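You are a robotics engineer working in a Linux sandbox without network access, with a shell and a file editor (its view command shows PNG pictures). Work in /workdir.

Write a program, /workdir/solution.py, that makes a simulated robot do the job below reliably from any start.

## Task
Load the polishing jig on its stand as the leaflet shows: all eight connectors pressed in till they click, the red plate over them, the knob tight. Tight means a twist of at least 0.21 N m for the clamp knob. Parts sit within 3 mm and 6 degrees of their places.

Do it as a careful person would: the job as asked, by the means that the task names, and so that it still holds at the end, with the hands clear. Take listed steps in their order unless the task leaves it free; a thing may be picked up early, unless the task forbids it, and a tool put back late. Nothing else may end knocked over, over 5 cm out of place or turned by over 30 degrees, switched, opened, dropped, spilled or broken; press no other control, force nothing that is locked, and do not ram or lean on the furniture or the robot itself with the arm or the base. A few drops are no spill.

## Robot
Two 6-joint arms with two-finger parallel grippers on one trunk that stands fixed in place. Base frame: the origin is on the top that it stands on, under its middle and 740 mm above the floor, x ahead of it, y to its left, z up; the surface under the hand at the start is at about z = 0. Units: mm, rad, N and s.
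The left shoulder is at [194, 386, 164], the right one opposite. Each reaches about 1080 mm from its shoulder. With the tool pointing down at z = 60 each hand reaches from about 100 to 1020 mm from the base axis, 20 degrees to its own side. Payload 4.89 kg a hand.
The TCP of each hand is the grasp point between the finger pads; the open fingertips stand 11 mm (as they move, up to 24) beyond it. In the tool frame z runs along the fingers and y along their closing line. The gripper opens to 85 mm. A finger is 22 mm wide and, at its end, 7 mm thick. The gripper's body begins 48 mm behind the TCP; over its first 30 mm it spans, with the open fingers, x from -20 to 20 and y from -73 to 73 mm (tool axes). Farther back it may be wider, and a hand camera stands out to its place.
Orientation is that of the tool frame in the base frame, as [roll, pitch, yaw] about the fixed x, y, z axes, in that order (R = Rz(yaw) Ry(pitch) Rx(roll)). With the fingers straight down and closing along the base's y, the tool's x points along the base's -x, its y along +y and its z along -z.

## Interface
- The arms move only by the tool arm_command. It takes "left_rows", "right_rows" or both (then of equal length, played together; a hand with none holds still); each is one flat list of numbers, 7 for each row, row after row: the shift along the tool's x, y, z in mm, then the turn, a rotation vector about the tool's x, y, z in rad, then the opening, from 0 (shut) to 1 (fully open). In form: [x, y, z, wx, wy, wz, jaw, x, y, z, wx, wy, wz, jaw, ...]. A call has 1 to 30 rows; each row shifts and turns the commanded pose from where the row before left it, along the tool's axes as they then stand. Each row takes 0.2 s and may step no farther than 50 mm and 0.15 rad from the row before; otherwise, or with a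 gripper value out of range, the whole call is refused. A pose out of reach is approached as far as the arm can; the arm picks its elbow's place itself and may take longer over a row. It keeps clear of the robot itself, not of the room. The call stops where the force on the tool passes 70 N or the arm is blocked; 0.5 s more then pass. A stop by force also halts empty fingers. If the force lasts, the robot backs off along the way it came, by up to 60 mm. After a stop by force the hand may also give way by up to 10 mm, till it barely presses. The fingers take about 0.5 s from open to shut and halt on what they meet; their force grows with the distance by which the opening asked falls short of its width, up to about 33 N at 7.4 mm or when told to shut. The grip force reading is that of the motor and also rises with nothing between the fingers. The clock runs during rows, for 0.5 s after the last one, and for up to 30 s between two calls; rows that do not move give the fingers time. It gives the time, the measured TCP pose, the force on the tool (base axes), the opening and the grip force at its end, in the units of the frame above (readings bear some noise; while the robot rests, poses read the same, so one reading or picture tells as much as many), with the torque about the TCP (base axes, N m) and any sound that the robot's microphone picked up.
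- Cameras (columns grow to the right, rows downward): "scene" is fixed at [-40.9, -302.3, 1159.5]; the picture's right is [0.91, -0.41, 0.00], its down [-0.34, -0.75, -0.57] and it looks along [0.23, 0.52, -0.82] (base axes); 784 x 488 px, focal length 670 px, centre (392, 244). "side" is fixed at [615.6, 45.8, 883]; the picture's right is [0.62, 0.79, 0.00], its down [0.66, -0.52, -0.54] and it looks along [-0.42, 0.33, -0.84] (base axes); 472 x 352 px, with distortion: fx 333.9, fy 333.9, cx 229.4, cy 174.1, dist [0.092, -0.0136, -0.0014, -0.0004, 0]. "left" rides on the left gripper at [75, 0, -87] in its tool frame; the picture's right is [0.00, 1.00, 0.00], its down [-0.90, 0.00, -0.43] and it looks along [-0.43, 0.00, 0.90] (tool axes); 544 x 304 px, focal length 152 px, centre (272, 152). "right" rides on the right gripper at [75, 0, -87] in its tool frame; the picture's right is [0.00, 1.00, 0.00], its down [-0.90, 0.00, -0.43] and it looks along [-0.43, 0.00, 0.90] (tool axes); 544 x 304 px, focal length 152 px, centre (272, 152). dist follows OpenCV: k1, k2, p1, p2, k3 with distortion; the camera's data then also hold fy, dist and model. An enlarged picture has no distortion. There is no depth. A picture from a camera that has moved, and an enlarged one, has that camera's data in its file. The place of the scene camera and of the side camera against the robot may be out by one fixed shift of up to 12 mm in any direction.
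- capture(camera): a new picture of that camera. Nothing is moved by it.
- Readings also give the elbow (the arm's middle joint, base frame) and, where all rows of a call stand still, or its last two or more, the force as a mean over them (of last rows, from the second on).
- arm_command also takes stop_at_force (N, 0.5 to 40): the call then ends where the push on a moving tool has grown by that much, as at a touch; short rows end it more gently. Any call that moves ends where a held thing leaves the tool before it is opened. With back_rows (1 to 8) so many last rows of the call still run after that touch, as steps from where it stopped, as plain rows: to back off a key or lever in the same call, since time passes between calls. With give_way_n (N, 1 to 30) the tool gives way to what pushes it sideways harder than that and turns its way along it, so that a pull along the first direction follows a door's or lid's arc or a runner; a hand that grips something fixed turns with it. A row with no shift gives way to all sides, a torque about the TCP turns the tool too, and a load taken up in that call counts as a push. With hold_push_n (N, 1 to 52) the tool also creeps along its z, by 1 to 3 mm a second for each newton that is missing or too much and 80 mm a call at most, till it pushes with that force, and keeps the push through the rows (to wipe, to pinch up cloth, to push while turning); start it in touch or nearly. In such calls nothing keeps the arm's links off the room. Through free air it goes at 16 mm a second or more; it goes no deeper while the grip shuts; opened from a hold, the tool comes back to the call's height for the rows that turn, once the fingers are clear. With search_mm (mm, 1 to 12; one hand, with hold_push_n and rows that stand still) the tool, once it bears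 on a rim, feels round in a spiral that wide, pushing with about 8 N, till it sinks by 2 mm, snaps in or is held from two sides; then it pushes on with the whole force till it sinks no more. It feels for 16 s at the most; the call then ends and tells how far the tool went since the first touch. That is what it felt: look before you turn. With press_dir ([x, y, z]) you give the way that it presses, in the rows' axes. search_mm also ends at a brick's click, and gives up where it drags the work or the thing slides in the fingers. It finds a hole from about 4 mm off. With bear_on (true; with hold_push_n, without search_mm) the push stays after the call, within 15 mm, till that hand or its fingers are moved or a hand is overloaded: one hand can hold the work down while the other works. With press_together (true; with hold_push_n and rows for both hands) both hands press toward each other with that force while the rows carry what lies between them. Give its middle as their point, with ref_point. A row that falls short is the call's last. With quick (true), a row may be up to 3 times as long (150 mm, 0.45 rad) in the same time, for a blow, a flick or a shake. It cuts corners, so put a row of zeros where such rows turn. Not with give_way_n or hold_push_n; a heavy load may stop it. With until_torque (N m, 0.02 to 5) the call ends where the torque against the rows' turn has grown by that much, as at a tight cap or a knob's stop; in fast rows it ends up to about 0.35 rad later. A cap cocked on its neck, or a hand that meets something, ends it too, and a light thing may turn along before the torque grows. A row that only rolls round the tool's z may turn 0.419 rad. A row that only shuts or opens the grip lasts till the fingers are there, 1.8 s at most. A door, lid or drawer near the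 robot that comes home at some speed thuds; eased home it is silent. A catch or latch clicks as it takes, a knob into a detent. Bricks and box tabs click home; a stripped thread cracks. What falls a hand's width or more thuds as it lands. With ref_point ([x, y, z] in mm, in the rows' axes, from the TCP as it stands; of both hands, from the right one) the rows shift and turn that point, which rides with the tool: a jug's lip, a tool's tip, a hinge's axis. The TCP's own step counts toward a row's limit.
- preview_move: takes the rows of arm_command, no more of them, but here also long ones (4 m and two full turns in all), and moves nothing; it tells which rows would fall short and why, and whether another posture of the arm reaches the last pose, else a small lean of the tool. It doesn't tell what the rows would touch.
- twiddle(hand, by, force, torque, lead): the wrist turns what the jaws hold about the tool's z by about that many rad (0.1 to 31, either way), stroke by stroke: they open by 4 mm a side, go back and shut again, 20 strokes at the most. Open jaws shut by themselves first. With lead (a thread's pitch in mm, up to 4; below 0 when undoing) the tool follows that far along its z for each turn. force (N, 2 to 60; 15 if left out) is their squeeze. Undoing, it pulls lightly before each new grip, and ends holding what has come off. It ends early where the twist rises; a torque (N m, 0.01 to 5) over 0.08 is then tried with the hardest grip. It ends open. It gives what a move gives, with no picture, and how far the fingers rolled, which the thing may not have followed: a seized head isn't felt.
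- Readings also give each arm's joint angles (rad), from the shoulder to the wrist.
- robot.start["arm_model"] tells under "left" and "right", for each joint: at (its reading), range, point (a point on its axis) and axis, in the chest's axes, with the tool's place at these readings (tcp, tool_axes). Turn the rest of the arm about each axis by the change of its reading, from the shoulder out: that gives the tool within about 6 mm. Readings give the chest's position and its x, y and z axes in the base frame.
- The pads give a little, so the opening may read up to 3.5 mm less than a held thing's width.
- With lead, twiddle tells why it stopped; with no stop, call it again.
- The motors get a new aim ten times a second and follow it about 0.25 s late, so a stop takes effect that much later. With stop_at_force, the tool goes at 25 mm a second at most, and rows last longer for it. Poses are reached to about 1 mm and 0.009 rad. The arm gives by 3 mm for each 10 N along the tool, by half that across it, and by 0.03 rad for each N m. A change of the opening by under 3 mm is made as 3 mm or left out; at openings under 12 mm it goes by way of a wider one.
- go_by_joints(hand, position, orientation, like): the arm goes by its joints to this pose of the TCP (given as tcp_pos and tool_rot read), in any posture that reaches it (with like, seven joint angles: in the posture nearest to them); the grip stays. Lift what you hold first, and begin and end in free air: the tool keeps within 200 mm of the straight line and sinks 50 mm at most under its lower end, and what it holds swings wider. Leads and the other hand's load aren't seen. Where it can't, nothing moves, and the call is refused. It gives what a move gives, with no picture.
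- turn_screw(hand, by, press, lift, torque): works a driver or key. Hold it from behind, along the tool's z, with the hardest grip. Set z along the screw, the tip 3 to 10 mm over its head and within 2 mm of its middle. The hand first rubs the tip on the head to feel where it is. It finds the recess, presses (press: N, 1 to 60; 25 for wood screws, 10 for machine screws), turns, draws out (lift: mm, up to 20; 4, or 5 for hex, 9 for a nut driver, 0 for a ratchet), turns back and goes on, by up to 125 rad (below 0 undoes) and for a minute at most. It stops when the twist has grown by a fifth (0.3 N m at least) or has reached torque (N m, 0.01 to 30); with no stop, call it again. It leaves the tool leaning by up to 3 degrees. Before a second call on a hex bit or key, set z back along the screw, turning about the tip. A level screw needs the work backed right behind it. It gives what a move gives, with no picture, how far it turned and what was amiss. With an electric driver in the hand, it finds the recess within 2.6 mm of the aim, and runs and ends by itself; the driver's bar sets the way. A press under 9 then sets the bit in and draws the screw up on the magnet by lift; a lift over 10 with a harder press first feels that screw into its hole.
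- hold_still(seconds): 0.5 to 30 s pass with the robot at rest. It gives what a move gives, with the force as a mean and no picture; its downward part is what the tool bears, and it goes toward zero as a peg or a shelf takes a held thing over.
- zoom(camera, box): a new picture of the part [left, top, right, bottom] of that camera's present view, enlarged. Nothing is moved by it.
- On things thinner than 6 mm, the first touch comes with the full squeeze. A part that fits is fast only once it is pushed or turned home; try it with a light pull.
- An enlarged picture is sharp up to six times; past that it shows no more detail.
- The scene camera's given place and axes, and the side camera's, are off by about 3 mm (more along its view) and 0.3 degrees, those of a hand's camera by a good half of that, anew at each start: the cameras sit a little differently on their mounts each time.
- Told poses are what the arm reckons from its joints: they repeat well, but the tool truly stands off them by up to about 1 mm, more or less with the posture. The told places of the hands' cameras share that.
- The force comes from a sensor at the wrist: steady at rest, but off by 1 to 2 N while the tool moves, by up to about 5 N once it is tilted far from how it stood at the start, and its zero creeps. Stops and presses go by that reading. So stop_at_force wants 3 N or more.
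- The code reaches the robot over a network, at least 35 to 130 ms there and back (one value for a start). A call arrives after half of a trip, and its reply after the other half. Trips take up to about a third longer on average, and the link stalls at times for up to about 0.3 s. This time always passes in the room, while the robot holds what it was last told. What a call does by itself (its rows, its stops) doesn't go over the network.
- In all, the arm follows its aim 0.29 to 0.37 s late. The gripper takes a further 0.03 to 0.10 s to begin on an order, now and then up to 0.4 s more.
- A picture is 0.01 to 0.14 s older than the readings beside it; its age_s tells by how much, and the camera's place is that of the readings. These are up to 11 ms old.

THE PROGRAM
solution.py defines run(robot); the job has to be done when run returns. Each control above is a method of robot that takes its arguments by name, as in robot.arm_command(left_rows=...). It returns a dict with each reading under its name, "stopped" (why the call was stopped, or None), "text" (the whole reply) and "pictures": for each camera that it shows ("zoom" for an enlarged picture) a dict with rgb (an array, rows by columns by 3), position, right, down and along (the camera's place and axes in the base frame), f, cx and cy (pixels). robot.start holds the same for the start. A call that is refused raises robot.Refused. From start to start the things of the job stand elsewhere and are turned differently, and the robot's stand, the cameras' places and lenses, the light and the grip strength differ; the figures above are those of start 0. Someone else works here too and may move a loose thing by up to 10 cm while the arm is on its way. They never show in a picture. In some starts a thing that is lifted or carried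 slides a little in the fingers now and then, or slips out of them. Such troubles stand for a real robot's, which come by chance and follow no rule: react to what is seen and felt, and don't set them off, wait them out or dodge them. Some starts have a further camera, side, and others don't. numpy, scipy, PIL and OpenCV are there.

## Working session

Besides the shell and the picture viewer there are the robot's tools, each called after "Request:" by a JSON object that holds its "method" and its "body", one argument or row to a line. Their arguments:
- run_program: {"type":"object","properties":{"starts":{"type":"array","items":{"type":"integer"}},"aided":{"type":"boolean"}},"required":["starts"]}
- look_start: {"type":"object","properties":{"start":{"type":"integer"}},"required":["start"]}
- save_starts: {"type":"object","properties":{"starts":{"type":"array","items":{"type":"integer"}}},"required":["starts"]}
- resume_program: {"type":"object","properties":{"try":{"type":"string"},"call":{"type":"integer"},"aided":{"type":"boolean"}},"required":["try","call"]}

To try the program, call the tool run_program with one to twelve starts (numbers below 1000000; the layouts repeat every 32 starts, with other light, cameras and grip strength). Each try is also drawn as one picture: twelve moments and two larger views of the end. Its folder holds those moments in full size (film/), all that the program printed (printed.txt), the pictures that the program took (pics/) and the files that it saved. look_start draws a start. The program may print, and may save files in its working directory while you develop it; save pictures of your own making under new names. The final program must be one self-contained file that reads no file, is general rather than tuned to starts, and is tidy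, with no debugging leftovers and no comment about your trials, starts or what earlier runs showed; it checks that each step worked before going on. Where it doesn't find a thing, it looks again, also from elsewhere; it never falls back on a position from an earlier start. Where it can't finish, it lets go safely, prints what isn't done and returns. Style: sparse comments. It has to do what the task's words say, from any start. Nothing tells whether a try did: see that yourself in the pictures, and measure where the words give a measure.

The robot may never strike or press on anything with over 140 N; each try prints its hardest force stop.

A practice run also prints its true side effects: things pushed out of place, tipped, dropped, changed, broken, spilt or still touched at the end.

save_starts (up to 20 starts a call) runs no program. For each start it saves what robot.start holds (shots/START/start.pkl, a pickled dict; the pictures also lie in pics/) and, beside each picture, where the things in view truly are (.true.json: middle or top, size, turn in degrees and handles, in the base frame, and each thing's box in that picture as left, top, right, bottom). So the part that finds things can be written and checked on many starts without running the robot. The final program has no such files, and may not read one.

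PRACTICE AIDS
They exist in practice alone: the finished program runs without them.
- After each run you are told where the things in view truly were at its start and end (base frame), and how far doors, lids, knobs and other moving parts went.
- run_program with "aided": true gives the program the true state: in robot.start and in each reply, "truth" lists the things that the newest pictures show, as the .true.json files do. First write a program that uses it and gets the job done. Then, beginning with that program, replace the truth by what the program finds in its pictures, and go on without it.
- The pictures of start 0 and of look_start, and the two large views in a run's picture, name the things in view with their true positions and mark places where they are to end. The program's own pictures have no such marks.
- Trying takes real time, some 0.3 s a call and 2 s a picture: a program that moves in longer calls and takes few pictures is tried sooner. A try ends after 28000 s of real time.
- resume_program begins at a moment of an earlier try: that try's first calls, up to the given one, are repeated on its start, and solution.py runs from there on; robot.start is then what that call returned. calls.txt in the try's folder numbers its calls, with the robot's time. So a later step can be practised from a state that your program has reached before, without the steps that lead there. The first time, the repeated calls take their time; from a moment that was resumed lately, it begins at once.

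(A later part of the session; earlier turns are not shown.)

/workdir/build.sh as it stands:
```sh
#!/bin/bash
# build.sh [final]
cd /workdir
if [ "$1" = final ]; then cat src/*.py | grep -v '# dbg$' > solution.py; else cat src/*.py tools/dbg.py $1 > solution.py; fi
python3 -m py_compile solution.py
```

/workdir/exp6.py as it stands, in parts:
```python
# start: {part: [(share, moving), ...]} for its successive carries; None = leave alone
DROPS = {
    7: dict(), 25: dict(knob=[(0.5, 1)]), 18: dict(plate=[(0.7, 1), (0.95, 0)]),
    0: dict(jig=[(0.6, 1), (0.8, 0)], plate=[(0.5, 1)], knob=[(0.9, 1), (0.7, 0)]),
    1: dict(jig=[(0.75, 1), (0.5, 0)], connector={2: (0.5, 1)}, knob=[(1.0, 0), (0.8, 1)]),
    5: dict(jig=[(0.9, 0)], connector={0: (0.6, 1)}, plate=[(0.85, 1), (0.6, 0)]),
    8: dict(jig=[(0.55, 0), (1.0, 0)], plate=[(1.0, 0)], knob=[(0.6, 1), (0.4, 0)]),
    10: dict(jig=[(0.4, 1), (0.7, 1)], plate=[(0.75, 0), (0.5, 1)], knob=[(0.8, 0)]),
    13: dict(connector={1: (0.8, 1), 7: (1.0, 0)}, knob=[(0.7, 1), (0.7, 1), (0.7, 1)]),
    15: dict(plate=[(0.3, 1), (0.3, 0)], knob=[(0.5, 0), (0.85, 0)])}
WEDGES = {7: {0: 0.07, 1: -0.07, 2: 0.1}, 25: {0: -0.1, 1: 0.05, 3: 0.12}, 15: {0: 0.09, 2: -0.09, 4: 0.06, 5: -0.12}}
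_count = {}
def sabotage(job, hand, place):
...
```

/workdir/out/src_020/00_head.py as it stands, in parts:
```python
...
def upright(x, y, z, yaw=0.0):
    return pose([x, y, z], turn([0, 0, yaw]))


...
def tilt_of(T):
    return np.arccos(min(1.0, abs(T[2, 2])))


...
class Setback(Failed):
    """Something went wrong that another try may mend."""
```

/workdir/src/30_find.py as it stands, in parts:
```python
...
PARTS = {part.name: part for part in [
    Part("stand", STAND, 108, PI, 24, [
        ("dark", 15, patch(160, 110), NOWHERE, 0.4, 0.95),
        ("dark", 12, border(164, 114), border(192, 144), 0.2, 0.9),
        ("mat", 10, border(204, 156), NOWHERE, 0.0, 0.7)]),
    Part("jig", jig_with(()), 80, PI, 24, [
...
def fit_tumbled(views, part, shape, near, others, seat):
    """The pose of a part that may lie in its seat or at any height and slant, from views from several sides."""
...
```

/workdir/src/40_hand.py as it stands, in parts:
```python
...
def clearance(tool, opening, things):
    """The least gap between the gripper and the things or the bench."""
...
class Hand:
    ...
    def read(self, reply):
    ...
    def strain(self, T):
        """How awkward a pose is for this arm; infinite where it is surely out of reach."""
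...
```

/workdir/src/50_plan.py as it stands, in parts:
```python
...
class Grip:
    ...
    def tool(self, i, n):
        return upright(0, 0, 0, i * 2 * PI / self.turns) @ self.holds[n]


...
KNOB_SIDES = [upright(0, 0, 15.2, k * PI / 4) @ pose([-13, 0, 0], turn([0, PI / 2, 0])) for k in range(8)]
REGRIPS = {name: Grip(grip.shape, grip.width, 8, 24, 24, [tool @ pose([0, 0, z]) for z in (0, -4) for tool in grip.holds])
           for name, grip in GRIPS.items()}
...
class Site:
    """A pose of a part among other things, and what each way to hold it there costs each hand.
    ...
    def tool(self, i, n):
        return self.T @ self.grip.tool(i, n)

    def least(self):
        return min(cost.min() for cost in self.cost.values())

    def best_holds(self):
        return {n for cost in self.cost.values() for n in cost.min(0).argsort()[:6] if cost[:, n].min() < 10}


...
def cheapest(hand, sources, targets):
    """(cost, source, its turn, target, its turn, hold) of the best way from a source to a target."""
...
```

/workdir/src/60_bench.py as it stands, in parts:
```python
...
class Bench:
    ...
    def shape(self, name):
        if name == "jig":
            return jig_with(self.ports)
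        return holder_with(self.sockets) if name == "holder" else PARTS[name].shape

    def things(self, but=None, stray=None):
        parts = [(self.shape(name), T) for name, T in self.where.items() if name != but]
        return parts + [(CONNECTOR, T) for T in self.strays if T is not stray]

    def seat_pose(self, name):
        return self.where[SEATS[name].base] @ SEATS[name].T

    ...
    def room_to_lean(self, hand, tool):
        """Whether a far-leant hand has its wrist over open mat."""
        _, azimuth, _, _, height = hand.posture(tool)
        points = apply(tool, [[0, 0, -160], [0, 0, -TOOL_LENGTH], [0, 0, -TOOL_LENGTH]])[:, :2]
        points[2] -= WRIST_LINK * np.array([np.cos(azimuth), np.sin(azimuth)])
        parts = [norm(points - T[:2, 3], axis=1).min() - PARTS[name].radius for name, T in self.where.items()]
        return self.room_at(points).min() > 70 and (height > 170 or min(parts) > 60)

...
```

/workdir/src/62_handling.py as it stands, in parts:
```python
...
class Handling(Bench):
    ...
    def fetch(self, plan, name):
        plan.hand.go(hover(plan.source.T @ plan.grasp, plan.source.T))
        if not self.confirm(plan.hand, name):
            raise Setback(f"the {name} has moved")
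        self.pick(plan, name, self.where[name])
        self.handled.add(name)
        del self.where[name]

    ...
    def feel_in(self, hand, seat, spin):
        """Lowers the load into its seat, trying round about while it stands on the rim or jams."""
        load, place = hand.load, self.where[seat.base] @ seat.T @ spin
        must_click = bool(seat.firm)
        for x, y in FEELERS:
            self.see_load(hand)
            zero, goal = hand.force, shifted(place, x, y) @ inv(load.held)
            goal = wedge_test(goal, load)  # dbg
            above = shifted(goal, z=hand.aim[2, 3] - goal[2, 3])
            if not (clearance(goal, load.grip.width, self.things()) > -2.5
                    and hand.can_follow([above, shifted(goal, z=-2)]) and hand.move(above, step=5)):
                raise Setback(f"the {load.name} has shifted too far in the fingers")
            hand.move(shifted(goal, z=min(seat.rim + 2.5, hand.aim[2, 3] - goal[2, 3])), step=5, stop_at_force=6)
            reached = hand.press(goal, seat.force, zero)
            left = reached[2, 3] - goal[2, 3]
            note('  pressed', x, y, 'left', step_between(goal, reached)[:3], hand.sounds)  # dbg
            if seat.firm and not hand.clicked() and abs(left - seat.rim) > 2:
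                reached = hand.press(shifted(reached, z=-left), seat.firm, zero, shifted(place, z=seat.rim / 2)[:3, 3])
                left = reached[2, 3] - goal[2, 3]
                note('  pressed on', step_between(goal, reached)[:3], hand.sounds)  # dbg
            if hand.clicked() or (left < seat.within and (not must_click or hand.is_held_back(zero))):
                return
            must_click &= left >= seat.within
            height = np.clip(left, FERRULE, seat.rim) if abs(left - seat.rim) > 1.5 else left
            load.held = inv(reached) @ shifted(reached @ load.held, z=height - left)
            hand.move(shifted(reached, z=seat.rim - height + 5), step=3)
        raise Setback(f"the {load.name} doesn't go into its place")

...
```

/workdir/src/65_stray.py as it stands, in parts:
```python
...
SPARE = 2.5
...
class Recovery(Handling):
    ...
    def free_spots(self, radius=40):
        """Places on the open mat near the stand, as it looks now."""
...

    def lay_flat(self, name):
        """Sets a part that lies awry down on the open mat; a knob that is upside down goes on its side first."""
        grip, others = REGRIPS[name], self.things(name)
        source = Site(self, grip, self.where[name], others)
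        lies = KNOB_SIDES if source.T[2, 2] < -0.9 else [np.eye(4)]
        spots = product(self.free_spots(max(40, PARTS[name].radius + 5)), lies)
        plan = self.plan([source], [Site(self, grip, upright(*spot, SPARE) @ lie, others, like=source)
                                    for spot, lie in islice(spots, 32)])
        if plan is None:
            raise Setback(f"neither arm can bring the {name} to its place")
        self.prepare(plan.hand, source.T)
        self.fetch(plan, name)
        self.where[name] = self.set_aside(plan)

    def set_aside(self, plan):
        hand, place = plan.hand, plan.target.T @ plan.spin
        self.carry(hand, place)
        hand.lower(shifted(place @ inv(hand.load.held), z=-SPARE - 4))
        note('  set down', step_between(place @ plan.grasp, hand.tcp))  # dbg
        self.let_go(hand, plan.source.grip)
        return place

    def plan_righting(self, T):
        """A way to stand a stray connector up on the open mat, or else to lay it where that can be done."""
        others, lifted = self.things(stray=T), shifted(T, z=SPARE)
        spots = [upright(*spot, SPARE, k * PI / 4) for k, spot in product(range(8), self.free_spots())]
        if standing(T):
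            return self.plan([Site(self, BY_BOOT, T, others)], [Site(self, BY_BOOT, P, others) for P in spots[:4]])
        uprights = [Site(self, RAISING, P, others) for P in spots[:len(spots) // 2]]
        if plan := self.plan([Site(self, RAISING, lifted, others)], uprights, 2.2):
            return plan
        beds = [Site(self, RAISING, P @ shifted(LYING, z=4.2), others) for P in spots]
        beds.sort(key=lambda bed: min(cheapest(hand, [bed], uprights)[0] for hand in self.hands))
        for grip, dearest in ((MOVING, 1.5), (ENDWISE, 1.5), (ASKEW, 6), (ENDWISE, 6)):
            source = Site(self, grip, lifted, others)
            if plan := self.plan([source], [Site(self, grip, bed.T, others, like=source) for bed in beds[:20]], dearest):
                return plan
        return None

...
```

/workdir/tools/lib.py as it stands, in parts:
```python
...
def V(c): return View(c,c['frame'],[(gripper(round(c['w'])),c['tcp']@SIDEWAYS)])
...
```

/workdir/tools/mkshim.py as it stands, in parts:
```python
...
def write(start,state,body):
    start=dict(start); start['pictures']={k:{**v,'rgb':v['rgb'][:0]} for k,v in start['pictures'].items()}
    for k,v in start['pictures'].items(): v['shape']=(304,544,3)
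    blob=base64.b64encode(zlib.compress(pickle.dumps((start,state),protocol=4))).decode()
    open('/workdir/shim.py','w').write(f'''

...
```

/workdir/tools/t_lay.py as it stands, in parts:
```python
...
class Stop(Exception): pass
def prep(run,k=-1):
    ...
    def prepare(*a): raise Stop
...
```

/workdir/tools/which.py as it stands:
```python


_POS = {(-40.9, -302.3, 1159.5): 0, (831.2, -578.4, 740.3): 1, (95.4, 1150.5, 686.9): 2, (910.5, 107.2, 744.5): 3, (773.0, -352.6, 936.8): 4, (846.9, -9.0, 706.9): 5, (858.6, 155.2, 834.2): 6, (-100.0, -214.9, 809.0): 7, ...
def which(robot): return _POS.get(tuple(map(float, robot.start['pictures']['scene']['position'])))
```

```bash
cd /workdir/tools && sed -n '1,/^def lay/p' t_lay.py | head -n -1 > t_lay0.py && cat >> t_lay0.py <<'E'
def why(j,name):
    g=REGRIPS[name]; T=j.where[name]; oth=j.things(name); s=Site(j,g,T,oth); print('T',T[:3,3],T[:3,2],'least',s.least(),s.best_holds())
    rows=[]
    for i,n in product(range(g.turns),range(len(g.holds))):
        t=s.tool(i,n)
        if tilt_of(t)<1.0 and t[2,2]<0: rows.append((round(tilt_of(t),2),i,n,round(clearance(t,g.width,oth),1),round(clearance(t,g.width+g.slack,[*oth,(g.shape,T)]),1),round(j.hands[0].strain(t),2),round(j.hands[1].strain(t),2),j.room_to_lean(j.hands[0],t)))
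    for r in sorted(rows,key=lambda r:-min(r[3],r[4],2)+r[0])[:6]: print('  ',*r)
for run,name,ns,near in (('020_start0','knob',(67,68,69),(300,320,20)),('020_start13','knob',(177,178,179),(379,429,20))):
    j,S=prep(run); j.where.pop(name,None)
    j.where[name]=fit_tumbled([V(S[i]) for i in ns],PARTS[name],j.shape(name),np.array(near),j.things(),j.seat_pose(name)).T
    why(j,name)
for k in (0,3): j.where['knob']=upright(430,330,0)@KNOB_SIDES[k]; why(j,'knob')
E
python3 t_lay0.py
```

```text
T [332.89 315.02  67.24] [-0.45 -0.46  0.76] least inf set()
   0.98 7 28 -1.5 -1.5 0.0 0.02 True
   0.98 19 29 -1.5 -1.5 inf 0.01 True
   0.26 1 33 -1.4 -2.3 0.03 0.83 True
   0.26 13 32 -1.4 -2.3 0.01 0.8 True
   0.12 1 31 -1.2 -2.6 0.03 1.42 True
   0.12 13 30 -1.2 -2.6 0.01 1.39 True
T [402.85 429.1   16.92] [-0.98  0.2  -0.04] least 0.38431791323735365 {np.int64(38), np.int64(39)}
   0.59 10 38 1.9 2.4 0.03 inf False
   0.59 22 39 1.9 2.4 0.0 inf False
   0.73 10 36 1.4 1.8 0.03 inf False
   0.73 22 37 1.4 1.8 0.0 inf False
   0.88 22 35 1.2 1.4 0.0 inf False
   0.61 9 38 -0.2 -0.3 inf 0.17 False
T [417.  330.   15.2] [1. 0. 0.] least 0.40189690257083965 {np.int64(16), np.int64(33), np.int64(39)}
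   0.62 0 32 5.1 3.7 inf inf False
   0.62 12 33 5.1 3.7 0.0 inf False
   0.62 0 15 1.9 2.6 inf inf False
   0.62 12 16 1.9 2.6 0.0 inf False
   0.62 12 39 1.9 2.6 inf 5.88 False
   0.77 0 30 4.3 3.7 inf inf False
T [439.19 320.81  15.2 ] [-0.71  0.71  0.  ] least 0.35160893651022623 {np.int64(16), np.int64(33), np.int64(38), np.int64(39)}
   0.62 12 33 5.1 3.7 0.03 4.08 True
   0.62 0 38 1.9 2.6 0.03 0.02 False
   0.62 12 16 1.9 2.6 0.04 3.99 True
   0.62 12 39 1.9 2.6 0.01 0.02 False
   0.77 0 36 1.4 2.1 0.03 0.02 False
   0.77 12 37 1.4 2.1 0.0 0.01 False
```

```bash
cd /workdir && python3 - <<'E'
S='src/65_stray.py'
a=open(S).read(); i=a.index('    def lay_flat'); j=a.index('    def set_aside')
open(S,'w').write(a[:i]+'''    def lay_flat(self, name):
        """Sets a part that lies awry down on the open mat; the knob may have to go on its side first."""
        grip, others = REGRIPS[name], self.things(name)
        source = Site(self, grip, self.where[name], others)
        spots = [upright(*spot, SPARE) for spot in self.free_spots(max(40, PARTS[name].radius + 5))]
        uprights = [Site(self, grip, P, others) for P in spots]
        plan = self.plan([source], uprights)
        if plan is None and name == "knob":
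            beds = [Site(self, grip, P @ side, others) for P in spots[:4] for side in KNOB_SIDES]
            plan = self.plan([source], [bed for bed in beds if self.cost_between(bed, uprights) < 2.2])
        if plan is None:
            raise Setback(f"neither arm can bring the {name} to its place")
        self.prepare(plan.hand, source.T)
        self.fetch(plan, name)
        self.where[name] = self.set_aside(plan)

    def cost_between(self, source, targets):
        return min(cheapest(hand, [source], targets)[0] for hand in self.hands)

'''+a[j:])
a=open(S).read()
a=a.replace('beds.sort(key=lambda bed: min(cheapest(hand, [bed], uprights)[0] for hand in self.hands))','beds.sort(key=lambda bed: self.cost_between(bed, uprights))')
open(S,'w').write(a)
E
cd tools && python3 t_lay.py
```

```text
neither arm can bring the knob to its place 59.19831871986389
knob planned 43.34785556793213
plate planned 14.522053241729736
knob planned 34.142234802246094
knob planned 26.550416946411133
knob planned 12.728922843933105
knob planned 12.723124027252197
knob planned 28.611971855163574
knob planned 12.81503438949585
knob planned 13.566314935684204
knob planned 13.684999465942383
knob planned 13.344006061553955
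True 3.7652969360351562
```

```bash
cd /workdir && python3 - <<'E'
a=open('exp6.py').read()
i=a.index('DROPS ='); j=a.index('_count = {}')
open('exp7.py','w').write(a[:i]+'''DROPS = {
    18: dict(plate=[(0.7, 1)], knob=[(0.5, 1)]),
    1: dict(knob=[(1.0, 0)], connector={2: (0.5, 1)}),
    5: dict(jig=[(0.9, 0)], connector={0: (0.6, 1)}, knob=[(0.6, 1)]),
    8: dict(jig=[(0.55, 0), (1.0, 0)], plate=[(1.0, 0)], knob=[(0.6, 1), (0.4, 0)]),
    13: dict(connector={1: (0.8, 1), 7: (1.0, 0)}, knob=[(0.7, 1), (0.7, 1), (0.7, 1)]),
    19: dict(connector={0: (1.0, 0), 3: (0.9, 0)}, knob=[(0.85, 1)]),
    21: dict(connector={2: (1.0, 0), 5: (0.95, 1)}, plate=[(0.6, 1)])}
WEDGES = {25: {0: -0.1, 1: 0.05, 3: 0.12, 4: -0.14, 6: .1}, 23: dict(enumerate([.08, -.08, .11, -.11, .14, -.14, .17, -.17])),
          24: dict(enumerate([-.15, .15, -.12, .12, -.09, .09, -.06, .06])), 27: dict(enumerate([.13, -.13] * 4))}
'''+a[j:])
E
./build.sh "tools/which.py exp7.py"
```

```text
(no output)
```

Request:
{"method": "run_program", "body": {
  "starts": [25,23,24,27,18,1,5,8,13,19,21],
  "aided": true
}}

```text
start 25: the program ran to its end; ended at 1107 s after 848 calls; force stops 0; side effects: none; picture: runs/021_start25/film.png
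truly, at the start (base frame, mm): eight-port jig middle [215.0, 683.0, 34.0], turned -101.0 degrees; hold-down plate middle [405.0, 562.0, 11.0], turned -138.0 degrees; clamp knob middle [188.0, 334.0, 10.0], turned -53.0 degrees; unpolished connector middle [286.0, 288.0, 44.0], turned -94.0 degrees; unpolished connector middle [284.0, 258.0, 44.0], turned -94.0 degrees; unpolished connector middle [282.0, 228.0, 44.0], turned -94.0 degrees; unpolished connector middle [280.0, 198.0, 44.0], turned -94.0 degrees; unpolished connector middle [334.0, 285.0, 44.0], turned -94.0 degrees; unpolished connector middle [332.0, 255.0, 44.0], turned -94.0 degrees; unpolished connector middle [330.0, 225.0, 44.0], turned -94.0 degrees; unpolished connector middle [328.0, 195.0, 44.0], turned -94.0 degrees; clamp bar middle [420.0, -125.0, 10.0], turned -89.0 degrees; plug saddle middle [340.0, -125.0, 18.0], turned -92.0 degrees; connector holder middle [307.0, 241.0, 13.0], turned -94.0 degrees; plug saddle middle [255.0, -125.0, 18.0], turned -88.0 degrees; leaflet middle [619.0, 420.0, 133.0], turned -90.0 degrees
truly, at the end (base frame, mm): eight-port jig middle [300.0, 420.0, 56.0], turned -91.0 degrees; hold-down plate middle [300.0, 420.0, 67.0], turned -136.0 degrees; clamp knob middle [300.0, 420.0, 87.0], turned -121.0 degrees; unpolished connector middle [329.0, 448.0, 58.0], turned -91.0 degrees; unpolished connector middle [272.0, 392.0, 58.0], turned -91.0 degrees; unpolished connector middle [340.0, 420.0, 58.0], turned 89.0 degrees; unpolished connector middle [300.0, 380.0, 59.0], turned 89.0 degrees; unpolished connector middle [272.0, 449.0, 58.0], turned -90.0 degrees; unpolished connector middle [260.0, 420.0, 59.0], turned 89.0 degrees; unpolished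 connector middle [328.0, 391.0, 58.0], turned 89.0 degrees; unpolished connector middle [301.0, 460.0, 58.0], turned 89.0 degrees; connector holder middle [307.0, 241.0, 13.0], turned -94.0 degrees; fixture base middle [300.0, -370.0, 57.0], turned -90.0 degrees; leaflet middle [619.0, 420.0, 133.0], turned -90.0 degrees; plug saddle middle [340.0, -125.0, 18.0], turned -92.0 degrees; plug saddle middle [255.0, -125.0, 18.0], turned -88.0 degrees
The jig is loaded and its knob is tight.

start 23: the program ran to its end; ended at 1411 s after 1142 calls; force stops 0; side effects: none; picture: runs/021_start23/film.png
truly, at the start (base frame, mm): eight-port jig middle [136.0, 677.0, 34.0], turned 104.0 degrees; hold-down plate middle [343.0, 656.0, 11.0], turned 147.0 degrees; clamp knob middle [375.0, 389.0, 10.0], turned -173.0 degrees; unpolished connector middle [312.0, 293.0, 44.0], turned -62.0 degrees; unpolished connector middle [326.0, 267.0, 44.0], turned -62.0 degrees; unpolished connector middle [341.0, 240.0, 44.0], turned -62.0 degrees; unpolished connector middle [355.0, 214.0, 44.0], turned -62.0 degrees; unpolished connector middle [354.0, 316.0, 44.0], turned -62.0 degrees; unpolished connector middle [369.0, 289.0, 44.0], turned -62.0 degrees; unpolished connector middle [383.0, 263.0, 44.0], turned -62.0 degrees; unpolished connector middle [397.0, 236.0, 44.0], turned -62.0 degrees; clamp bar middle [370.0, -75.0, 10.0], turned -89.0 degrees; leaflet middle [565.0, 438.0, 133.0], turned -93.0 degrees; plug saddle middle [290.0, -75.0, 18.0], turned -92.0 degrees; connector holder middle [355.0, 265.0, 13.0], turned -62.0 degrees; plug saddle middle [205.0, -75.0, 18.0], turned -88.0 degrees
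truly, at the end (base frame, mm): eight-port jig middle [250.0, 470.0, 56.0], turned 89.0 degrees; hold-down plate middle [250.0, 470.0, 66.0], turned -91.0 degrees; clamp knob middle [250.0, 470.0, 87.0], turned -8.0 degrees; unpolished connector middle [222.0, 499.0, 58.0], turned 89.0 degrees; unpolished connector middle [279.0, 498.0, 58.0], turned -90.0 degrees; unpolished connector middle [278.0, 441.0, 58.0], turned -91.0 degrees; unpolished connector middle [251.0, 510.0, 58.0], turned -91.0 degrees; unpolished connector middle [210.0, 470.0, 58.0], turned 89.0 degrees; unpolished connector middle [250.0, 429.0, 58.0], turned 90.0 degrees; unpolished connector middle [222.0, 442.0, 58.0], turned 90.0 degrees; unpolished connector middle [290.0, 469.0, 58.0], turned 90.0 degrees; leaflet middle [569.0, -320.0, 133.0], turned -90.0 degrees; connector holder middle [355.0, 265.0, 13.0], turned -62.0 degrees; leaflet middle [565.0, 438.0, 133.0], turned -93.0 degrees; fixture base middle [250.0, -320.0, 57.0], turned -90.0 degrees; orange field plug middle [352.0, -490.0, 14.0], turned -88.0 degrees
The jig is loaded and its knob is tight.

start 24: the program ran to its end; ended at 1163 s after 876 calls; force stops 1, the hardest at 70 N; side effects: none; picture: runs/021_start24/film.png
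truly, at the start (base frame, mm): eight-port jig middle [54.0, 738.0, 34.0], turned -167.0 degrees; hold-down plate middle [326.0, 779.0, 11.0], turned 45.0 degrees; clamp knob middle [400.0, 492.0, 10.0], turned -38.0 degrees; unpolished connector middle [307.0, 386.0, 44.0], turned -75.0 degrees; unpolished connector middle [314.0, 357.0, 44.0], turned -75.0 degrees; unpolished connector middle [322.0, 328.0, 44.0], turned -75.0 degrees; unpolished connector middle [330.0, 299.0, 44.0], turned -75.0 degrees; unpolished connector middle [353.0, 398.0, 44.0], turned -75.0 degrees; unpolished connector middle [361.0, 369.0, 44.0], turned -75.0 degrees; unpolished connector middle [369.0, 340.0, 44.0], turned -75.0 degrees; unpolished connector middle [376.0, 311.0, 44.0], turned -75.0 degrees; leaflet middle [544.0, 457.0, 133.0], turned -92.0 degrees; connector holder middle [342.0, 348.0, 13.0], turned -75.0 degrees; clamp bar middle [370.0, 25.0, 10.0], turned -89.0 degrees; plug saddle middle [290.0, 25.0, 18.0], turned -92.0 degrees; plug saddle middle [205.0, 25.0, 18.0], turned -88.0 degrees
truly, at the end (base frame, mm): eight-port jig middle [250.0, 570.0, 56.0], turned 90.0 degrees; hold-down plate middle [250.0, 570.0, 66.0], turned 44.0 degrees; clamp knob middle [250.0, 570.0, 87.0], turned -23.0 degrees; unpolished connector middle [222.0, 599.0, 58.0], turned -91.0 degrees; unpolished connector middle [250.0, 530.0, 58.0], turned -90.0 degrees; unpolished connector middle [290.0, 570.0, 58.0], turned -90.0 degrees; unpolished connector middle [210.0, 570.0, 59.0], turned 90.0 degrees; unpolished connector middle [250.0, 610.0, 58.0], turned -90.0 degrees; unpolished connector middle [221.0, 542.0, 58.0], turned 90.0 degrees; unpolished connector middle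 [278.0, 598.0, 58.0], turned 90.0 degrees; unpolished connector middle [278.0, 542.0, 58.0], turned 89.0 degrees; connector holder middle [342.0, 348.0, 13.0], turned -75.0 degrees; orange field plug middle [352.0, -390.0, 14.0], turned -88.0 degrees; fixture base middle [250.0, -220.0, 57.0], turned -90.0 degrees; leaflet middle [544.0, 457.0, 133.0], turned -92.0 degrees; leaflet middle [569.0, -220.0, 133.0], turned -90.0 degrees
The jig is loaded and its knob is tight.

start 27: the program ran to its end; ended at 3026 s after 2930 calls; force stops 0; side effects: none; picture: runs/021_start27/film.png
truly, at the start (base frame, mm): eight-port jig middle [131.0, 699.0, 34.0], turned -98.0 degrees; hold-down plate middle [311.0, 789.0, 11.0], turned 18.0 degrees; clamp knob middle [404.0, 654.0, 10.0], turned 122.0 degrees; unpolished connector middle [242.0, 416.0, 44.0], turned -70.0 degrees; unpolished connector middle [252.0, 388.0, 44.0], turned -70.0 degrees; unpolished connector middle [263.0, 360.0, 44.0], turned -70.0 degrees; unpolished connector middle [273.0, 332.0, 44.0], turned -70.0 degrees; unpolished connector middle [287.0, 433.0, 44.0], turned -70.0 degrees; unpolished connector middle [297.0, 405.0, 44.0], turned -70.0 degrees; unpolished connector middle [308.0, 377.0, 44.0], turned -70.0 degrees; unpolished connector middle [318.0, 349.0, 44.0], turned -70.0 degrees; clamp bar middle [370.0, 25.0, 10.0], turned -89.0 degrees; plug saddle middle [290.0, 25.0, 18.0], turned -92.0 degrees; plug saddle middle [205.0, 25.0, 18.0], turned -88.0 degrees; leaflet middle [569.0, -220.0, 133.0], turned -90.0 degrees; fixture base middle [250.0, -220.0, 57.0], turned -90.0 degrees
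truly, at the end (base frame, mm): eight-port jig middle [250.0, 570.0, 56.0], turned -91.0 degrees; hold-down plate middle [250.0, 569.0, 66.0], turned -1.0 degrees; clamp knob middle [250.0, 570.0, 87.0], turned 125.0 degrees; unpolished connector middle [279.0, 598.0, 58.0], turned 89.0 degrees; unpolished connector middle [251.0, 610.0, 58.0], turned 89.0 degrees; unpolished connector middle [210.0, 570.0, 58.0], turned 89.0 degrees; unpolished connector middle [222.0, 542.0, 58.0], turned -91.0 degrees; unpolished connector middle [278.0, 541.0, 58.0], turned 89.0 degrees; unpolished connector middle [250.0, 530.0, 58.0], turned -91.0 degrees; unpolished connector middle [290.0, 569.0, 58.0], turned -91.0 degrees; connector holder middle [280.0, 382.0, 13.0], turned -70.0 degrees; orange field plug middle [352.0, -390.0, 14.0], turned -88.0 degrees; fixture base middle [250.0, -220.0, 57.0], turned -90.0 degrees; leaflet middle [569.0, 570.0, 133.0], turned -90.0 degrees; leaflet middle [569.0, -220.0, 133.0], turned -90.0 degrees; blue field plug middle [232.0, -389.0, 14.0], turned -87.0 degrees
The jig is loaded and its knob is tight.

start 18: the program ran to its end; ended at 614 s after 511 calls; force stops 0; side effects: none; picture: runs/021_start18/film.png
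truly, at the start (base frame, mm): eight-port jig middle [292.0, 196.0, 34.0], turned 37.0 degrees; hold-down plate middle [420.0, -113.0, 11.0], turned 71.0 degrees; clamp knob middle [144.0, -305.0, 10.0], turned -47.0 degrees; unpolished connector middle [308.0, -257.0, 44.0], turned -104.0 degrees; unpolished connector middle [301.0, -286.0, 44.0], turned -104.0 degrees; unpolished connector middle [293.0, -315.0, 44.0], turned -104.0 degrees; unpolished connector middle [286.0, -344.0, 44.0], turned -104.0 degrees; unpolished connector middle [355.0, -268.0, 44.0], turned -104.0 degrees; unpolished connector middle [347.0, -297.0, 44.0], turned -104.0 degrees; unpolished connector middle [340.0, -327.0, 44.0], turned -104.0 degrees; unpolished connector middle [332.0, -356.0, 44.0], turned -104.0 degrees; leaflet middle [628.0, -84.0, 133.0], turned -90.0 degrees; clamp bar middle [420.0, -625.0, 10.0], turned -89.0 degrees; plug saddle middle [340.0, -625.0, 18.0], turned -92.0 degrees; plug saddle middle [255.0, -625.0, 18.0], turned -88.0 degrees; leaflet middle [619.0, -870.0, 133.0], turned -90.0 degrees
truly, at the end (base frame, mm): eight-port jig middle [300.0, -80.0, 56.0], turned 90.0 degrees; hold-down plate middle [367.0, -98.0, 50.0], turned 66.0 degrees; clamp knob middle [144.0, -305.0, 10.0], turned -47.0 degrees; unpolished connector middle [300.0, -120.0, 59.0], turned -89.0 degrees; unpolished connector middle [272.0, -109.0, 59.0], turned -89.0 degrees; unpolished connector middle [300.0, -40.0, 59.0], turned -90.0 degrees; unpolished connector middle [272.0, -52.0, 59.0], turned 90.0 degrees; unpolished connector middle [328.0, -108.0, 59.0], turned -90.0 degrees; unpolished connector middle [328.0, -52.0, 59.0], turned -89.0 degrees; unpolished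 connector middle [339.0, -80.0, 58.0], turned -90.0 degrees; unpolished connector middle [260.0, -81.0, 59.0], turned -90.0 degrees; connector holder middle [320.0, -306.0, 13.0], turned -104.0 degrees; leaflet middle [628.0, -84.0, 133.0], turned -90.0 degrees
Stopped, as the plate can't be found. Not done: the red plate over them, the knob tight.

start 1: the program ran to its end; ended at 969 s after 727 calls; force stops 0; side effects: none; picture: runs/021_start1/film.png
truly, at the start (base frame, mm): eight-port jig middle [194.0, 74.0, 34.0], turned -111.0 degrees; hold-down plate middle [443.0, -192.0, 11.0], turned 173.0 degrees; clamp knob middle [293.0, -190.0, 10.0], turned -109.0 degrees; unpolished connector middle [256.0, -250.0, 44.0], turned -98.0 degrees; unpolished connector middle [252.0, -279.0, 44.0], turned -98.0 degrees; unpolished connector middle [248.0, -309.0, 44.0], turned -98.0 degrees; unpolished connector middle [244.0, -339.0, 44.0], turned -98.0 degrees; unpolished connector middle [304.0, -256.0, 44.0], turned -98.0 degrees; unpolished connector middle [300.0, -286.0, 44.0], turned -98.0 degrees; unpolished connector middle [296.0, -316.0, 44.0], turned -98.0 degrees; unpolished connector middle [291.0, -346.0, 44.0], turned -98.0 degrees; leaflet middle [624.0, -79.0, 133.0], turned -89.0 degrees; clamp bar middle [420.0, -625.0, 10.0], turned -89.0 degrees; plug saddle middle [340.0, -625.0, 18.0], turned -92.0 degrees; plug saddle middle [255.0, -625.0, 18.0], turned -88.0 degrees; leaflet middle [618.0, -870.0, 133.0], turned -90.0 degrees
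truly, at the end (base frame, mm): eight-port jig middle [300.0, -80.0, 56.0], turned -91.0 degrees; hold-down plate middle [300.0, -80.0, 66.0], turned -180.0 degrees; clamp knob middle [300.0, -80.0, 87.0], turned 178.0 degrees; unpolished connector middle [300.0, -121.0, 58.0], turned -90.0 degrees; unpolished connector middle [271.0, -108.0, 58.0], turned -91.0 degrees; unpolished connector middle [300.0, -40.0, 58.0], turned -91.0 degrees; unpolished connector middle [272.0, -52.0, 58.0], turned 90.0 degrees; unpolished connector middle [328.0, -109.0, 58.0], turned -91.0 degrees; unpolished connector middle [340.0, -81.0, 58.0], turned -90.0 degrees; unpolished connector middle [260.0, -80.0, 58.0], turned -91.0 degrees; unpolished connector middle [329.0, -52.0, 58.0], turned -90.0 degrees; connector holder middle [274.0, -298.0, 13.0], turned -98.0 degrees; leaflet middle [624.0, -79.0, 133.0], turned -89.0 degrees
The jig is loaded and its knob is tight.

start 5: the program ran to its end; ended at 1337 s after 1052 calls; force stops 0; side effects: none; picture: runs/021_start5/film.png
truly, at the start (base frame, mm): eight-port jig middle [226.0, 643.0, 34.0], turned -21.0 degrees; hold-down plate middle [378.0, 643.0, 11.0], turned -76.0 degrees; clamp knob middle [407.0, 264.0, 10.0], turned 133.0 degrees; unpolished connector middle [278.0, 313.0, 44.0], turned -83.0 degrees; unpolished connector middle [281.0, 283.0, 44.0], turned -83.0 degrees; unpolished connector middle [284.0, 253.0, 44.0], turned -83.0 degrees; unpolished connector middle [288.0, 224.0, 44.0], turned -83.0 degrees; unpolished connector middle [325.0, 318.0, 44.0], turned -83.0 degrees; unpolished connector middle [329.0, 289.0, 44.0], turned -83.0 degrees; unpolished connector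 middle [332.0, 259.0, 44.0], turned -83.0 degrees; unpolished connector middle [336.0, 229.0, 44.0], turned -83.0 degrees; clamp bar middle [370.0, -75.0, 10.0], turned -89.0 degrees; plug saddle middle [290.0, -75.0, 18.0], turned -92.0 degrees; plug saddle middle [205.0, -75.0, 18.0], turned -88.0 degrees; leaflet middle [569.0, -320.0, 133.0], turned -90.0 degrees; connector holder middle [307.0, 271.0, 13.0], turned -83.0 degrees
truly, at the end (base frame, mm): eight-port jig middle [250.0, 470.0, 56.0], turned -91.0 degrees; hold-down plate middle [250.0, 470.0, 66.0], turned 44.0 degrees; clamp knob middle [250.0, 470.0, 87.0], turned 31.0 degrees; unpolished connector middle [251.0, 510.0, 59.0], turned 89.0 degrees; unpolished connector middle [290.0, 470.0, 58.0], turned -91.0 degrees; unpolished connector middle [278.0, 441.0, 58.0], turned -91.0 degrees; unpolished connector middle [222.0, 442.0, 58.0], turned 90.0 degrees; unpolished connector middle [222.0, 499.0, 58.0], turned -90.0 degrees; unpolished connector middle [250.0, 430.0, 59.0], turned 90.0 degrees; unpolished connector middle [279.0, 498.0, 58.0], turned -91.0 degrees; unpolished connector middle [210.0, 470.0, 58.0], turned 90.0 degrees; connector holder middle [307.0, 271.0, 13.0], turned -83.0 degrees; leaflet middle [557.0, 474.0, 133.0], turned -91.0 degrees; fixture base middle [250.0, -320.0, 57.0], turned -90.0 degrees; leaflet middle [569.0, -320.0, 133.0], turned -90.0 degrees; orange field plug middle [352.0, -490.0, 14.0], turned -88.0 degrees
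The jig is loaded and its knob is tight.

start 8: the program ran to its end; ended at 2651 s after 2087 calls; force stops 0; side effects: none; picture: runs/021_start8/film.png
truly, at the start (base frame, mm): eight-port jig middle [242.0, 696.0, 34.0], turned -79.0 degrees; hold-down plate middle [501.0, 689.0, 11.0], turned 150.0 degrees; clamp knob middle [324.0, 550.0, 10.0], turned -22.0 degrees; unpolished connector middle [233.0, 304.0, 44.0], turned -87.0 degrees; unpolished connector middle [235.0, 274.0, 44.0], turned -87.0 degrees; unpolished connector middle [236.0, 244.0, 44.0], turned -87.0 degrees; unpolished connector middle [238.0, 214.0, 44.0], turned -87.0 degrees; unpolished connector middle [281.0, 306.0, 44.0], turned -87.0 degrees; unpolished connector middle [283.0, 276.0, 44.0], turned -87.0 degrees; unpolished connector middle [284.0, 247.0, 44.0], turned -87.0 degrees; unpolished connector middle [286.0, 217.0, 44.0], turned -87.0 degrees; clamp bar middle [420.0, -125.0, 10.0], turned -89.0 degrees; plug saddle middle [340.0, -125.0, 18.0], turned -92.0 degrees; leaflet middle [591.0, 384.0, 133.0], turned -93.0 degrees; connector holder middle [260.0, 260.0, 13.0], turned -87.0 degrees; plug saddle middle [255.0, -125.0, 18.0], turned -88.0 degrees
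truly, at the end (base frame, mm): eight-port jig middle [301.0, 411.0, 60.0], turned -90.0 degrees; hold-down plate middle [501.0, 689.0, 11.0], turned 150.0 degrees; clamp knob middle [334.0, 536.0, 10.0], turned -22.0 degrees; unpolished connector middle [233.0, 304.0, 44.0], turned -88.0 degrees; unpolished connector middle [236.0, 275.0, 44.0], turned -88.0 degrees; unpolished connector middle [238.0, 245.0, 44.0], turned -88.0 degrees; unpolished connector middle [239.0, 215.0, 44.0], turned -87.0 degrees; unpolished connector middle [244.0, 600.0, 28.0], turned -31.0 degrees; unpolished connector middle [284.0, 277.0, 44.0], turned -88.0 degrees; unpolished connector middle [261.0, 411.0, 62.0], turned 90.0 degrees; unpolished connector middle [287.0, 217.0, 44.0], turned -88.0 degrees; connector holder middle [261.0, 261.0, 13.0], turned -88.0 degrees; leaflet middle [591.0, 384.0, 133.0], turned -93.0 degrees; fixture base middle [300.0, -370.0, 57.0], turned -90.0 degrees; plug saddle middle [340.0, -125.0, 18.0], turned -92.0 degrees; plug saddle middle [255.0, -125.0, 18.0], turned -88.0 degrees
Stopped, as the jig isn't in its place. Not done: all eight connectors pressed in, the red plate over them, the knob tight.

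start 13: the program ran to its end; ended at 1457 s after 1123 calls; force stops 0; side effects: none; picture: runs/021_start13/film.png
truly, at the start (base frame, mm): eight-port jig middle [231.0, 611.0, 34.0], turned 85.0 degrees; hold-down plate middle [373.0, 637.0, 11.0], turned -168.0 degrees; clamp knob middle [436.0, 415.0, 10.0], turned -30.0 degrees; unpolished connector middle [256.0, 253.0, 44.0], turned -91.0 degrees; unpolished connector middle [256.0, 223.0, 44.0], turned -91.0 degrees; unpolished connector middle [255.0, 193.0, 44.0], turned -91.0 degrees; unpolished connector middle [255.0, 163.0, 44.0], turned -91.0 degrees; unpolished connector middle [304.0, 253.0, 44.0], turned -91.0 degrees; unpolished connector middle [304.0, 223.0, 44.0], turned -91.0 degrees; unpolished connector middle [303.0, 193.0, 44.0], turned -91.0 degrees; unpolished connector middle [303.0, 163.0, 44.0], turned -91.0 degrees; leaflet middle [626.0, 440.0, 133.0], turned -89.0 degrees; clamp bar middle [420.0, -125.0, 10.0], turned -89.0 degrees; connector holder middle [279.0, 208.0, 13.0], turned -91.0 degrees; plug saddle middle [340.0, -125.0, 18.0], turned -92.0 degrees; plug saddle middle [255.0, -125.0, 18.0], turned -88.0 degrees
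truly, at the end (base frame, mm): eight-port jig middle [301.0, 420.0, 56.0], turned 90.0 degrees; hold-down plate middle [300.0, 420.0, 67.0], turned 180.0 degrees; clamp knob middle [298.0, 602.0, 15.0], turned -180.0 degrees; unpolished connector middle [272.0, 392.0, 58.0], turned -89.0 degrees; unpolished connector middle [329.0, 392.0, 59.0], turned 90.0 degrees; unpolished connector middle [340.0, 420.0, 58.0], turned -89.0 degrees; unpolished connector middle [301.0, 380.0, 59.0], turned 90.0 degrees; unpolished connector middle [261.0, 420.0, 59.0], turned 90.0 degrees; unpolished connector middle [272.0, 448.0, 58.0], turned -90.0 degrees; unpolished connector middle [329.0, 448.0, 58.0], turned -90.0 degrees; unpolished connector middle [301.0, 460.0, 59.0], turned 90.0 degrees; leaflet middle [643.0, 434.0, 133.0], turned -84.0 degrees; plug saddle middle [255.0, -125.0, 18.0], turned -88.0 degrees; leaflet middle [947.0, 540.0, 133.0], turned 90.0 degrees; plug saddle middle [340.0, -125.0, 18.0], turned -92.0 degrees
Stopped, as neither arm can bring the knob to its place. Not done: the knob tight.

start 19: the program ran to its end; ended at 1155 s after 906 calls; force stops 0; side effects: none; picture: runs/021_start19/film.png
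truly, at the start (base frame, mm): eight-port jig middle [171.0, 625.0, 34.0], turned -2.0 degrees; hold-down plate middle [398.0, 629.0, 11.0], turned 113.0 degrees; clamp knob middle [311.0, 193.0, 10.0], turned -107.0 degrees; unpolished connector middle [182.0, 277.0, 44.0], turned -100.0 degrees; unpolished connector middle [177.0, 248.0, 44.0], turned -100.0 degrees; unpolished connector middle [172.0, 218.0, 44.0], turned -100.0 degrees; unpolished connector middle [166.0, 189.0, 44.0], turned -100.0 degrees; unpolished connector middle [229.0, 269.0, 44.0], turned -100.0 degrees; unpolished connector middle [224.0, 239.0, 44.0], turned -100.0 degrees; unpolished connector middle [219.0, 210.0, 44.0], turned -100.0 degrees; unpolished connector middle [214.0, 180.0, 44.0], turned -100.0 degrees; leaflet middle [608.0, 379.0, 133.0], turned -94.0 degrees; clamp bar middle [420.0, -125.0, 10.0], turned -89.0 degrees; plug saddle middle [340.0, -125.0, 18.0], turned -92.0 degrees; plug saddle middle [255.0, -125.0, 18.0], turned -88.0 degrees; connector holder middle [198.0, 229.0, 13.0], turned -100.0 degrees
truly, at the end (base frame, mm): eight-port jig middle [301.0, 420.0, 56.0], turned -90.0 degrees; hold-down plate middle [398.0, 629.0, 11.0], turned 113.0 degrees; clamp knob middle [311.0, 193.0, 10.0], turned -107.0 degrees; unpolished connector middle [341.0, 420.0, 59.0], turned -90.0 degrees; unpolished connector middle [329.0, 448.0, 59.0], turned -90.0 degrees; unpolished connector middle [301.0, 380.0, 59.0], turned -90.0 degrees; unpolished connector middle [273.0, 448.0, 59.0], turned -90.0 degrees; unpolished connector middle [301.0, 459.0, 59.0], turned 90.0 degrees; unpolished connector middle [273.0, 391.0, 59.0], turned -90.0 degrees; unpolished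 connector middle [280.0, 409.0, 34.0], turned 19.0 degrees; unpolished connector middle [261.0, 420.0, 58.0], turned 90.0 degrees; leaflet middle [619.0, -370.0, 133.0], turned -90.0 degrees; leaflet middle [608.0, 379.0, 133.0], turned -94.0 degrees; clamp bar middle [420.0, -125.0, 10.0], turned -89.0 degrees; fixture base middle [300.0, -370.0, 57.0], turned -90.0 degrees; plug saddle middle [340.0, -125.0, 18.0], turned -92.0 degrees
Stopped, as no connector can be brought to a free port. Not done: all eight connectors pressed in, the red plate over them, the knob tight.

start 21: the program ran to its end; ended at 1077 s after 919 calls; force stops 0; side effects: none; picture: runs/021_start21/film.png
truly, at the start (base frame, mm): eight-port jig middle [249.0, 553.0, 34.0], turned -18.0 degrees; hold-down plate middle [416.0, 442.0, 11.0], turned -95.0 degrees; clamp knob middle [288.0, 170.0, 10.0], turned -133.0 degrees; unpolished connector middle [162.0, 200.0, 44.0], turned -98.0 degrees; unpolished connector middle [158.0, 170.0, 44.0], turned -98.0 degrees; unpolished connector middle [154.0, 140.0, 44.0], turned -98.0 degrees; unpolished connector middle [150.0, 111.0, 44.0], turned -98.0 degrees; unpolished connector middle [210.0, 193.0, 44.0], turned -98.0 degrees; unpolished connector middle [206.0, 164.0, 44.0], turned -98.0 degrees; unpolished connector middle [202.0, 134.0, 44.0], turned -98.0 degrees; unpolished connector middle [198.0, 104.0, 44.0], turned -98.0 degrees; leaflet middle [619.0, 281.0, 133.0], turned -89.0 degrees; connector holder middle [180.0, 152.0, 13.0], turned -98.0 degrees; clamp bar middle [420.0, -225.0, 10.0], turned -89.0 degrees; plug saddle middle [340.0, -225.0, 18.0], turned -92.0 degrees; plug saddle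 middle [255.0, -225.0, 18.0], turned -88.0 degrees
truly, at the end (base frame, mm): eight-port jig middle [301.0, 320.0, 56.0], turned 90.0 degrees; hold-down plate middle [416.0, 442.0, 11.0], turned -95.0 degrees; clamp knob middle [288.0, 170.0, 10.0], turned -133.0 degrees; unpolished connector middle [329.0, 292.0, 59.0], turned 90.0 degrees; unpolished connector middle [301.0, 360.0, 59.0], turned 90.0 degrees; unpolished connector middle [272.0, 349.0, 59.0], turned -90.0 degrees; unpolished connector middle [261.0, 320.0, 58.0], turned -90.0 degrees; unpolished connector middle [329.0, 349.0, 59.0], turned -90.0 degrees; unpolished connector middle [301.0, 280.0, 59.0], turned -90.0 degrees; unpolished connector middle [341.0, 320.0, 59.0], turned 90.0 degrees; unpolished connector middle [288.0, 320.0, 35.0], turned 28.0 degrees; plug saddle middle [340.0, -225.0, 18.0], turned -92.0 degrees; plug saddle middle [255.0, -225.0, 18.0], turned -88.0 degrees; clamp bar middle [420.0, -225.0, 10.0], turned -89.0 degrees; leaflet middle [619.0, 281.0, 133.0], turned -89.0 degrees; fixture base middle [300.0, -470.0, 57.0], turned -90.0 degrees
Stopped, as no connector can be brought to a free port. Not done: all eight connectors pressed in, the red plate over them, the knob tight.
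```

```bash
cd /workdir; for s in 25 23 24 27; do echo "=== $s"; grep -E "^(SETBACK|WEDGE|STRAY)|pressed|pushed|pull" runs/021_start$s/log.txt | sed 's/  */ /g; s/pressed 0.0 0.0 left/p/; s/pressed on/on/' | cut -c1-70 | awk '/^WEDGE/{printf "\n"} {printf "%s | ", $0}' | cut -c1-420; echo; done
```

```text
=== 25
 p [-0.48 -0.17 0.84] [] | 
WEDGE -0.1 |  p [0.39 -0.61 9.47] [] |  p [-0.39 0.56 3.70] [] |  on [-0.39 0.26 0.90] ['snap'] | 
WEDGE 0.05 |  p [0.26 0.22 4.79] [] |  on [0.46 0.02 0.49] ['snap'] |  p [0.34 0.20 0.14] ['snap'] | 
WEDGE 0.12 |  p [0.53 0.22 10.3] [] |  p [0.09 -0.02 4.43] [] |  on [0.49 -0.02 1.63] ['snap'] | 
WEDGE -0.14 |  p [0.71 -0.26 5.71] [] |  on [-0.59 -1.36 -1.39] ['snap'] |  p [0.22 -0.36 3.63] [] |  on [0.32 0.14 -0.07] ['snap'] | 
WEDGE 0.1 |  p [0.31 1.00 8.63] [] |  p [-0.24 0.29 4.16] [] |  on [-0.64 0.39 0.46] ['snap'] |  p [0.02 0.15 4.63] [] |  on [0.32 0.55 0.53] ['snap'] |  p [0.06 0.43 0.97] [] |  p [0.76 0.83 -1.32] [] | 

=== 23
 p [0.35 0.19 0.57] [] | 
WEDGE 0.08 | SETBACK load_connector the connector has shifted too far in the finger | STRAY 3 [354.6 314.7 16.8 y113.2 t0.2] sc 0.88 n 1409 settled [354.6 3 | 
WEDGE -0.08 |  p [0.58 0.32 4.80] [] |  on [0.38 0.02 -1.70] ['snap'] | 
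WEDGE 0.11 |  p [0.27 -0.49 5.39] [] |  on [1.87 -0.39 -1.01] ['snap'] | 
WEDGE -0.11 |  p [-0.44 -0.20 10.2] [] |  p [0.27 -0.09 1.08] ['snap'] | 
WEDGE 0.14 | SETBACK load_connector the connector has shifted too far in the finger | STRAY 3 [312.4 292.6 16.7 y117.9 t0.4] sc 0.88 n 1596 settled [312.4 2 | 
WEDGE -0.14 |  p [1.01 0.64 5.96] [] |  on [0.41 0.24 -2.54] ['snap'] | 
WEDGE 0.17 |  p [0.37 0.63 8.96] [] |  p [0.45 0.60 9.24] [] |  pressed 0.9 0.0 left [-0.95 0.05 0.15] ['snap'] | 
WEDGE -0.17 | SETBACK load_connector the connector has shifted too far in the finger | STRAY 3 [340.3 239.5 17.0 y121.1 t0.4] sc 0.89 n 1485 settled [340.3 2 |  p [-0.30 0.66 4.24] [] |  on [0.10 1.36 0.94] ['snap'] |  p [0.13 -0.22 -0.29] ['snap'] |  p [-0.10 -0.26 4.47] [] |  on [1.00 0.44 -0.03] ['snap'] |  p [-0.27 0.19 1.04] [] |  p [0.42 -0.20 0.29] [] | 

=== 24
 p [0.22 0.06 0.68] [] | 
WEDGE -0.15 |  p [1.30 0.56 6.07] [] |  on [1.00 -0.94 -5.13] [] |  pull [-0.30 0.91 -2.70] |  pushed [1.06 0.63 -4.16] ['snap'] | 
WEDGE 0.15 | SETBACK load_connector the connector has shifted too far in the finger | STRAY 3 [368.2 340.6 17.2 y98.5 t0.5] sc 0.89 n 1305 settled [368.2 34 | 
WEDGE -0.12 |  p [-0.28 0.47 5.48] [] |  on [-0.38 -0.03 -1.52] ['snap'] | 
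WEDGE 0.12 |  p [0.12 0.63 5.79] [] |  on [0.32 -1.27 -3.21] ['snap'] | 
WEDGE -0.09 |  p [-0.25 0.05 3.59] [] |  on [0.65 0.25 -0.41] ['snap'] | 
WEDGE 0.09 |  p [-0.14 0.19 3.62] [] |  on [0.46 1.89 -0.38] ['snap'] | 
WEDGE -0.06 |  p [0.10 -0.29 4.12] [] |  on [1.40 2.01 -0.08] ['snap'] | 
WEDGE 0.06 |  p [0.03 -0.55 5.79] [] |  on [-0.17 -0.55 0.59] ['snap'] |  p [0.34 0.01 4.06] [] |  on [0.44 0.41 0.36] ['snap'] |  p [-0.17 0.45 0.50] [] |  p [-0.12 -0.22 -3.73] [] | 

=== 27
 p [-0.31 1.02 0.65] [] | 
WEDGE 0.13 |  p [0.88 0.29 4.99] [] |  on [-0.22 -0.51 -4.41] ['snap'] | 
WEDGE -0.13 |  p [-0.06 0.35 5.51] [] |  on [-1.26 -0.55 -2.59] ['snap'] | 
WEDGE 0.13 |  p [-0.01 0.44 6.03] [] |  on [-0.01 -1.76 -4.77] ['snap'] | 
WEDGE -0.13 |  p [-0.30 0.60 4.60] [] |  on [0.90 1.20 -2.60] ['snap'] | 
WEDGE 0.13 |  p [0.22 0.43 9.00] [] |  p [0.15 -0.01 -0.19] ['snap'] | 
WEDGE -0.13 |  p [-0.04 0.70 5.75] [] |  on [-0.54 -0.40 -3.05] ['snap'] | 
WEDGE 0.13 |  p [-0.42 0.35 9.02] [] |  p [-0.13 0.09 4.33] [] |  on [0.07 0.29 0.53] ['snap'] | 
WEDGE -0.13 |  p [0.20 0.71 5.52] [] |  on [0.20 -0.29 -7.08] ['snap'] |  p [-0.56 -0.51 24.0] [] |  p [-0.39 -0.33 24.1] [] |  pressed 0.9 0.0 left [-1.12 -0.45 24.3] [] |  pressed 0.45 0.78 left [-0.22 0.04 29.1] [] |  pressed -0.45 0.78 left [0.06 0.40 29.7] [] |  pressed -0.9 0.0 left [-0.26 -0.07 29.6] [] |  pressed -0.45 -0.78 left [-0.26 0.96 29.2] [] |  pressed 0.45 -0.78 left [-0.23 0.44 29.0] [] |  pressed 
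```

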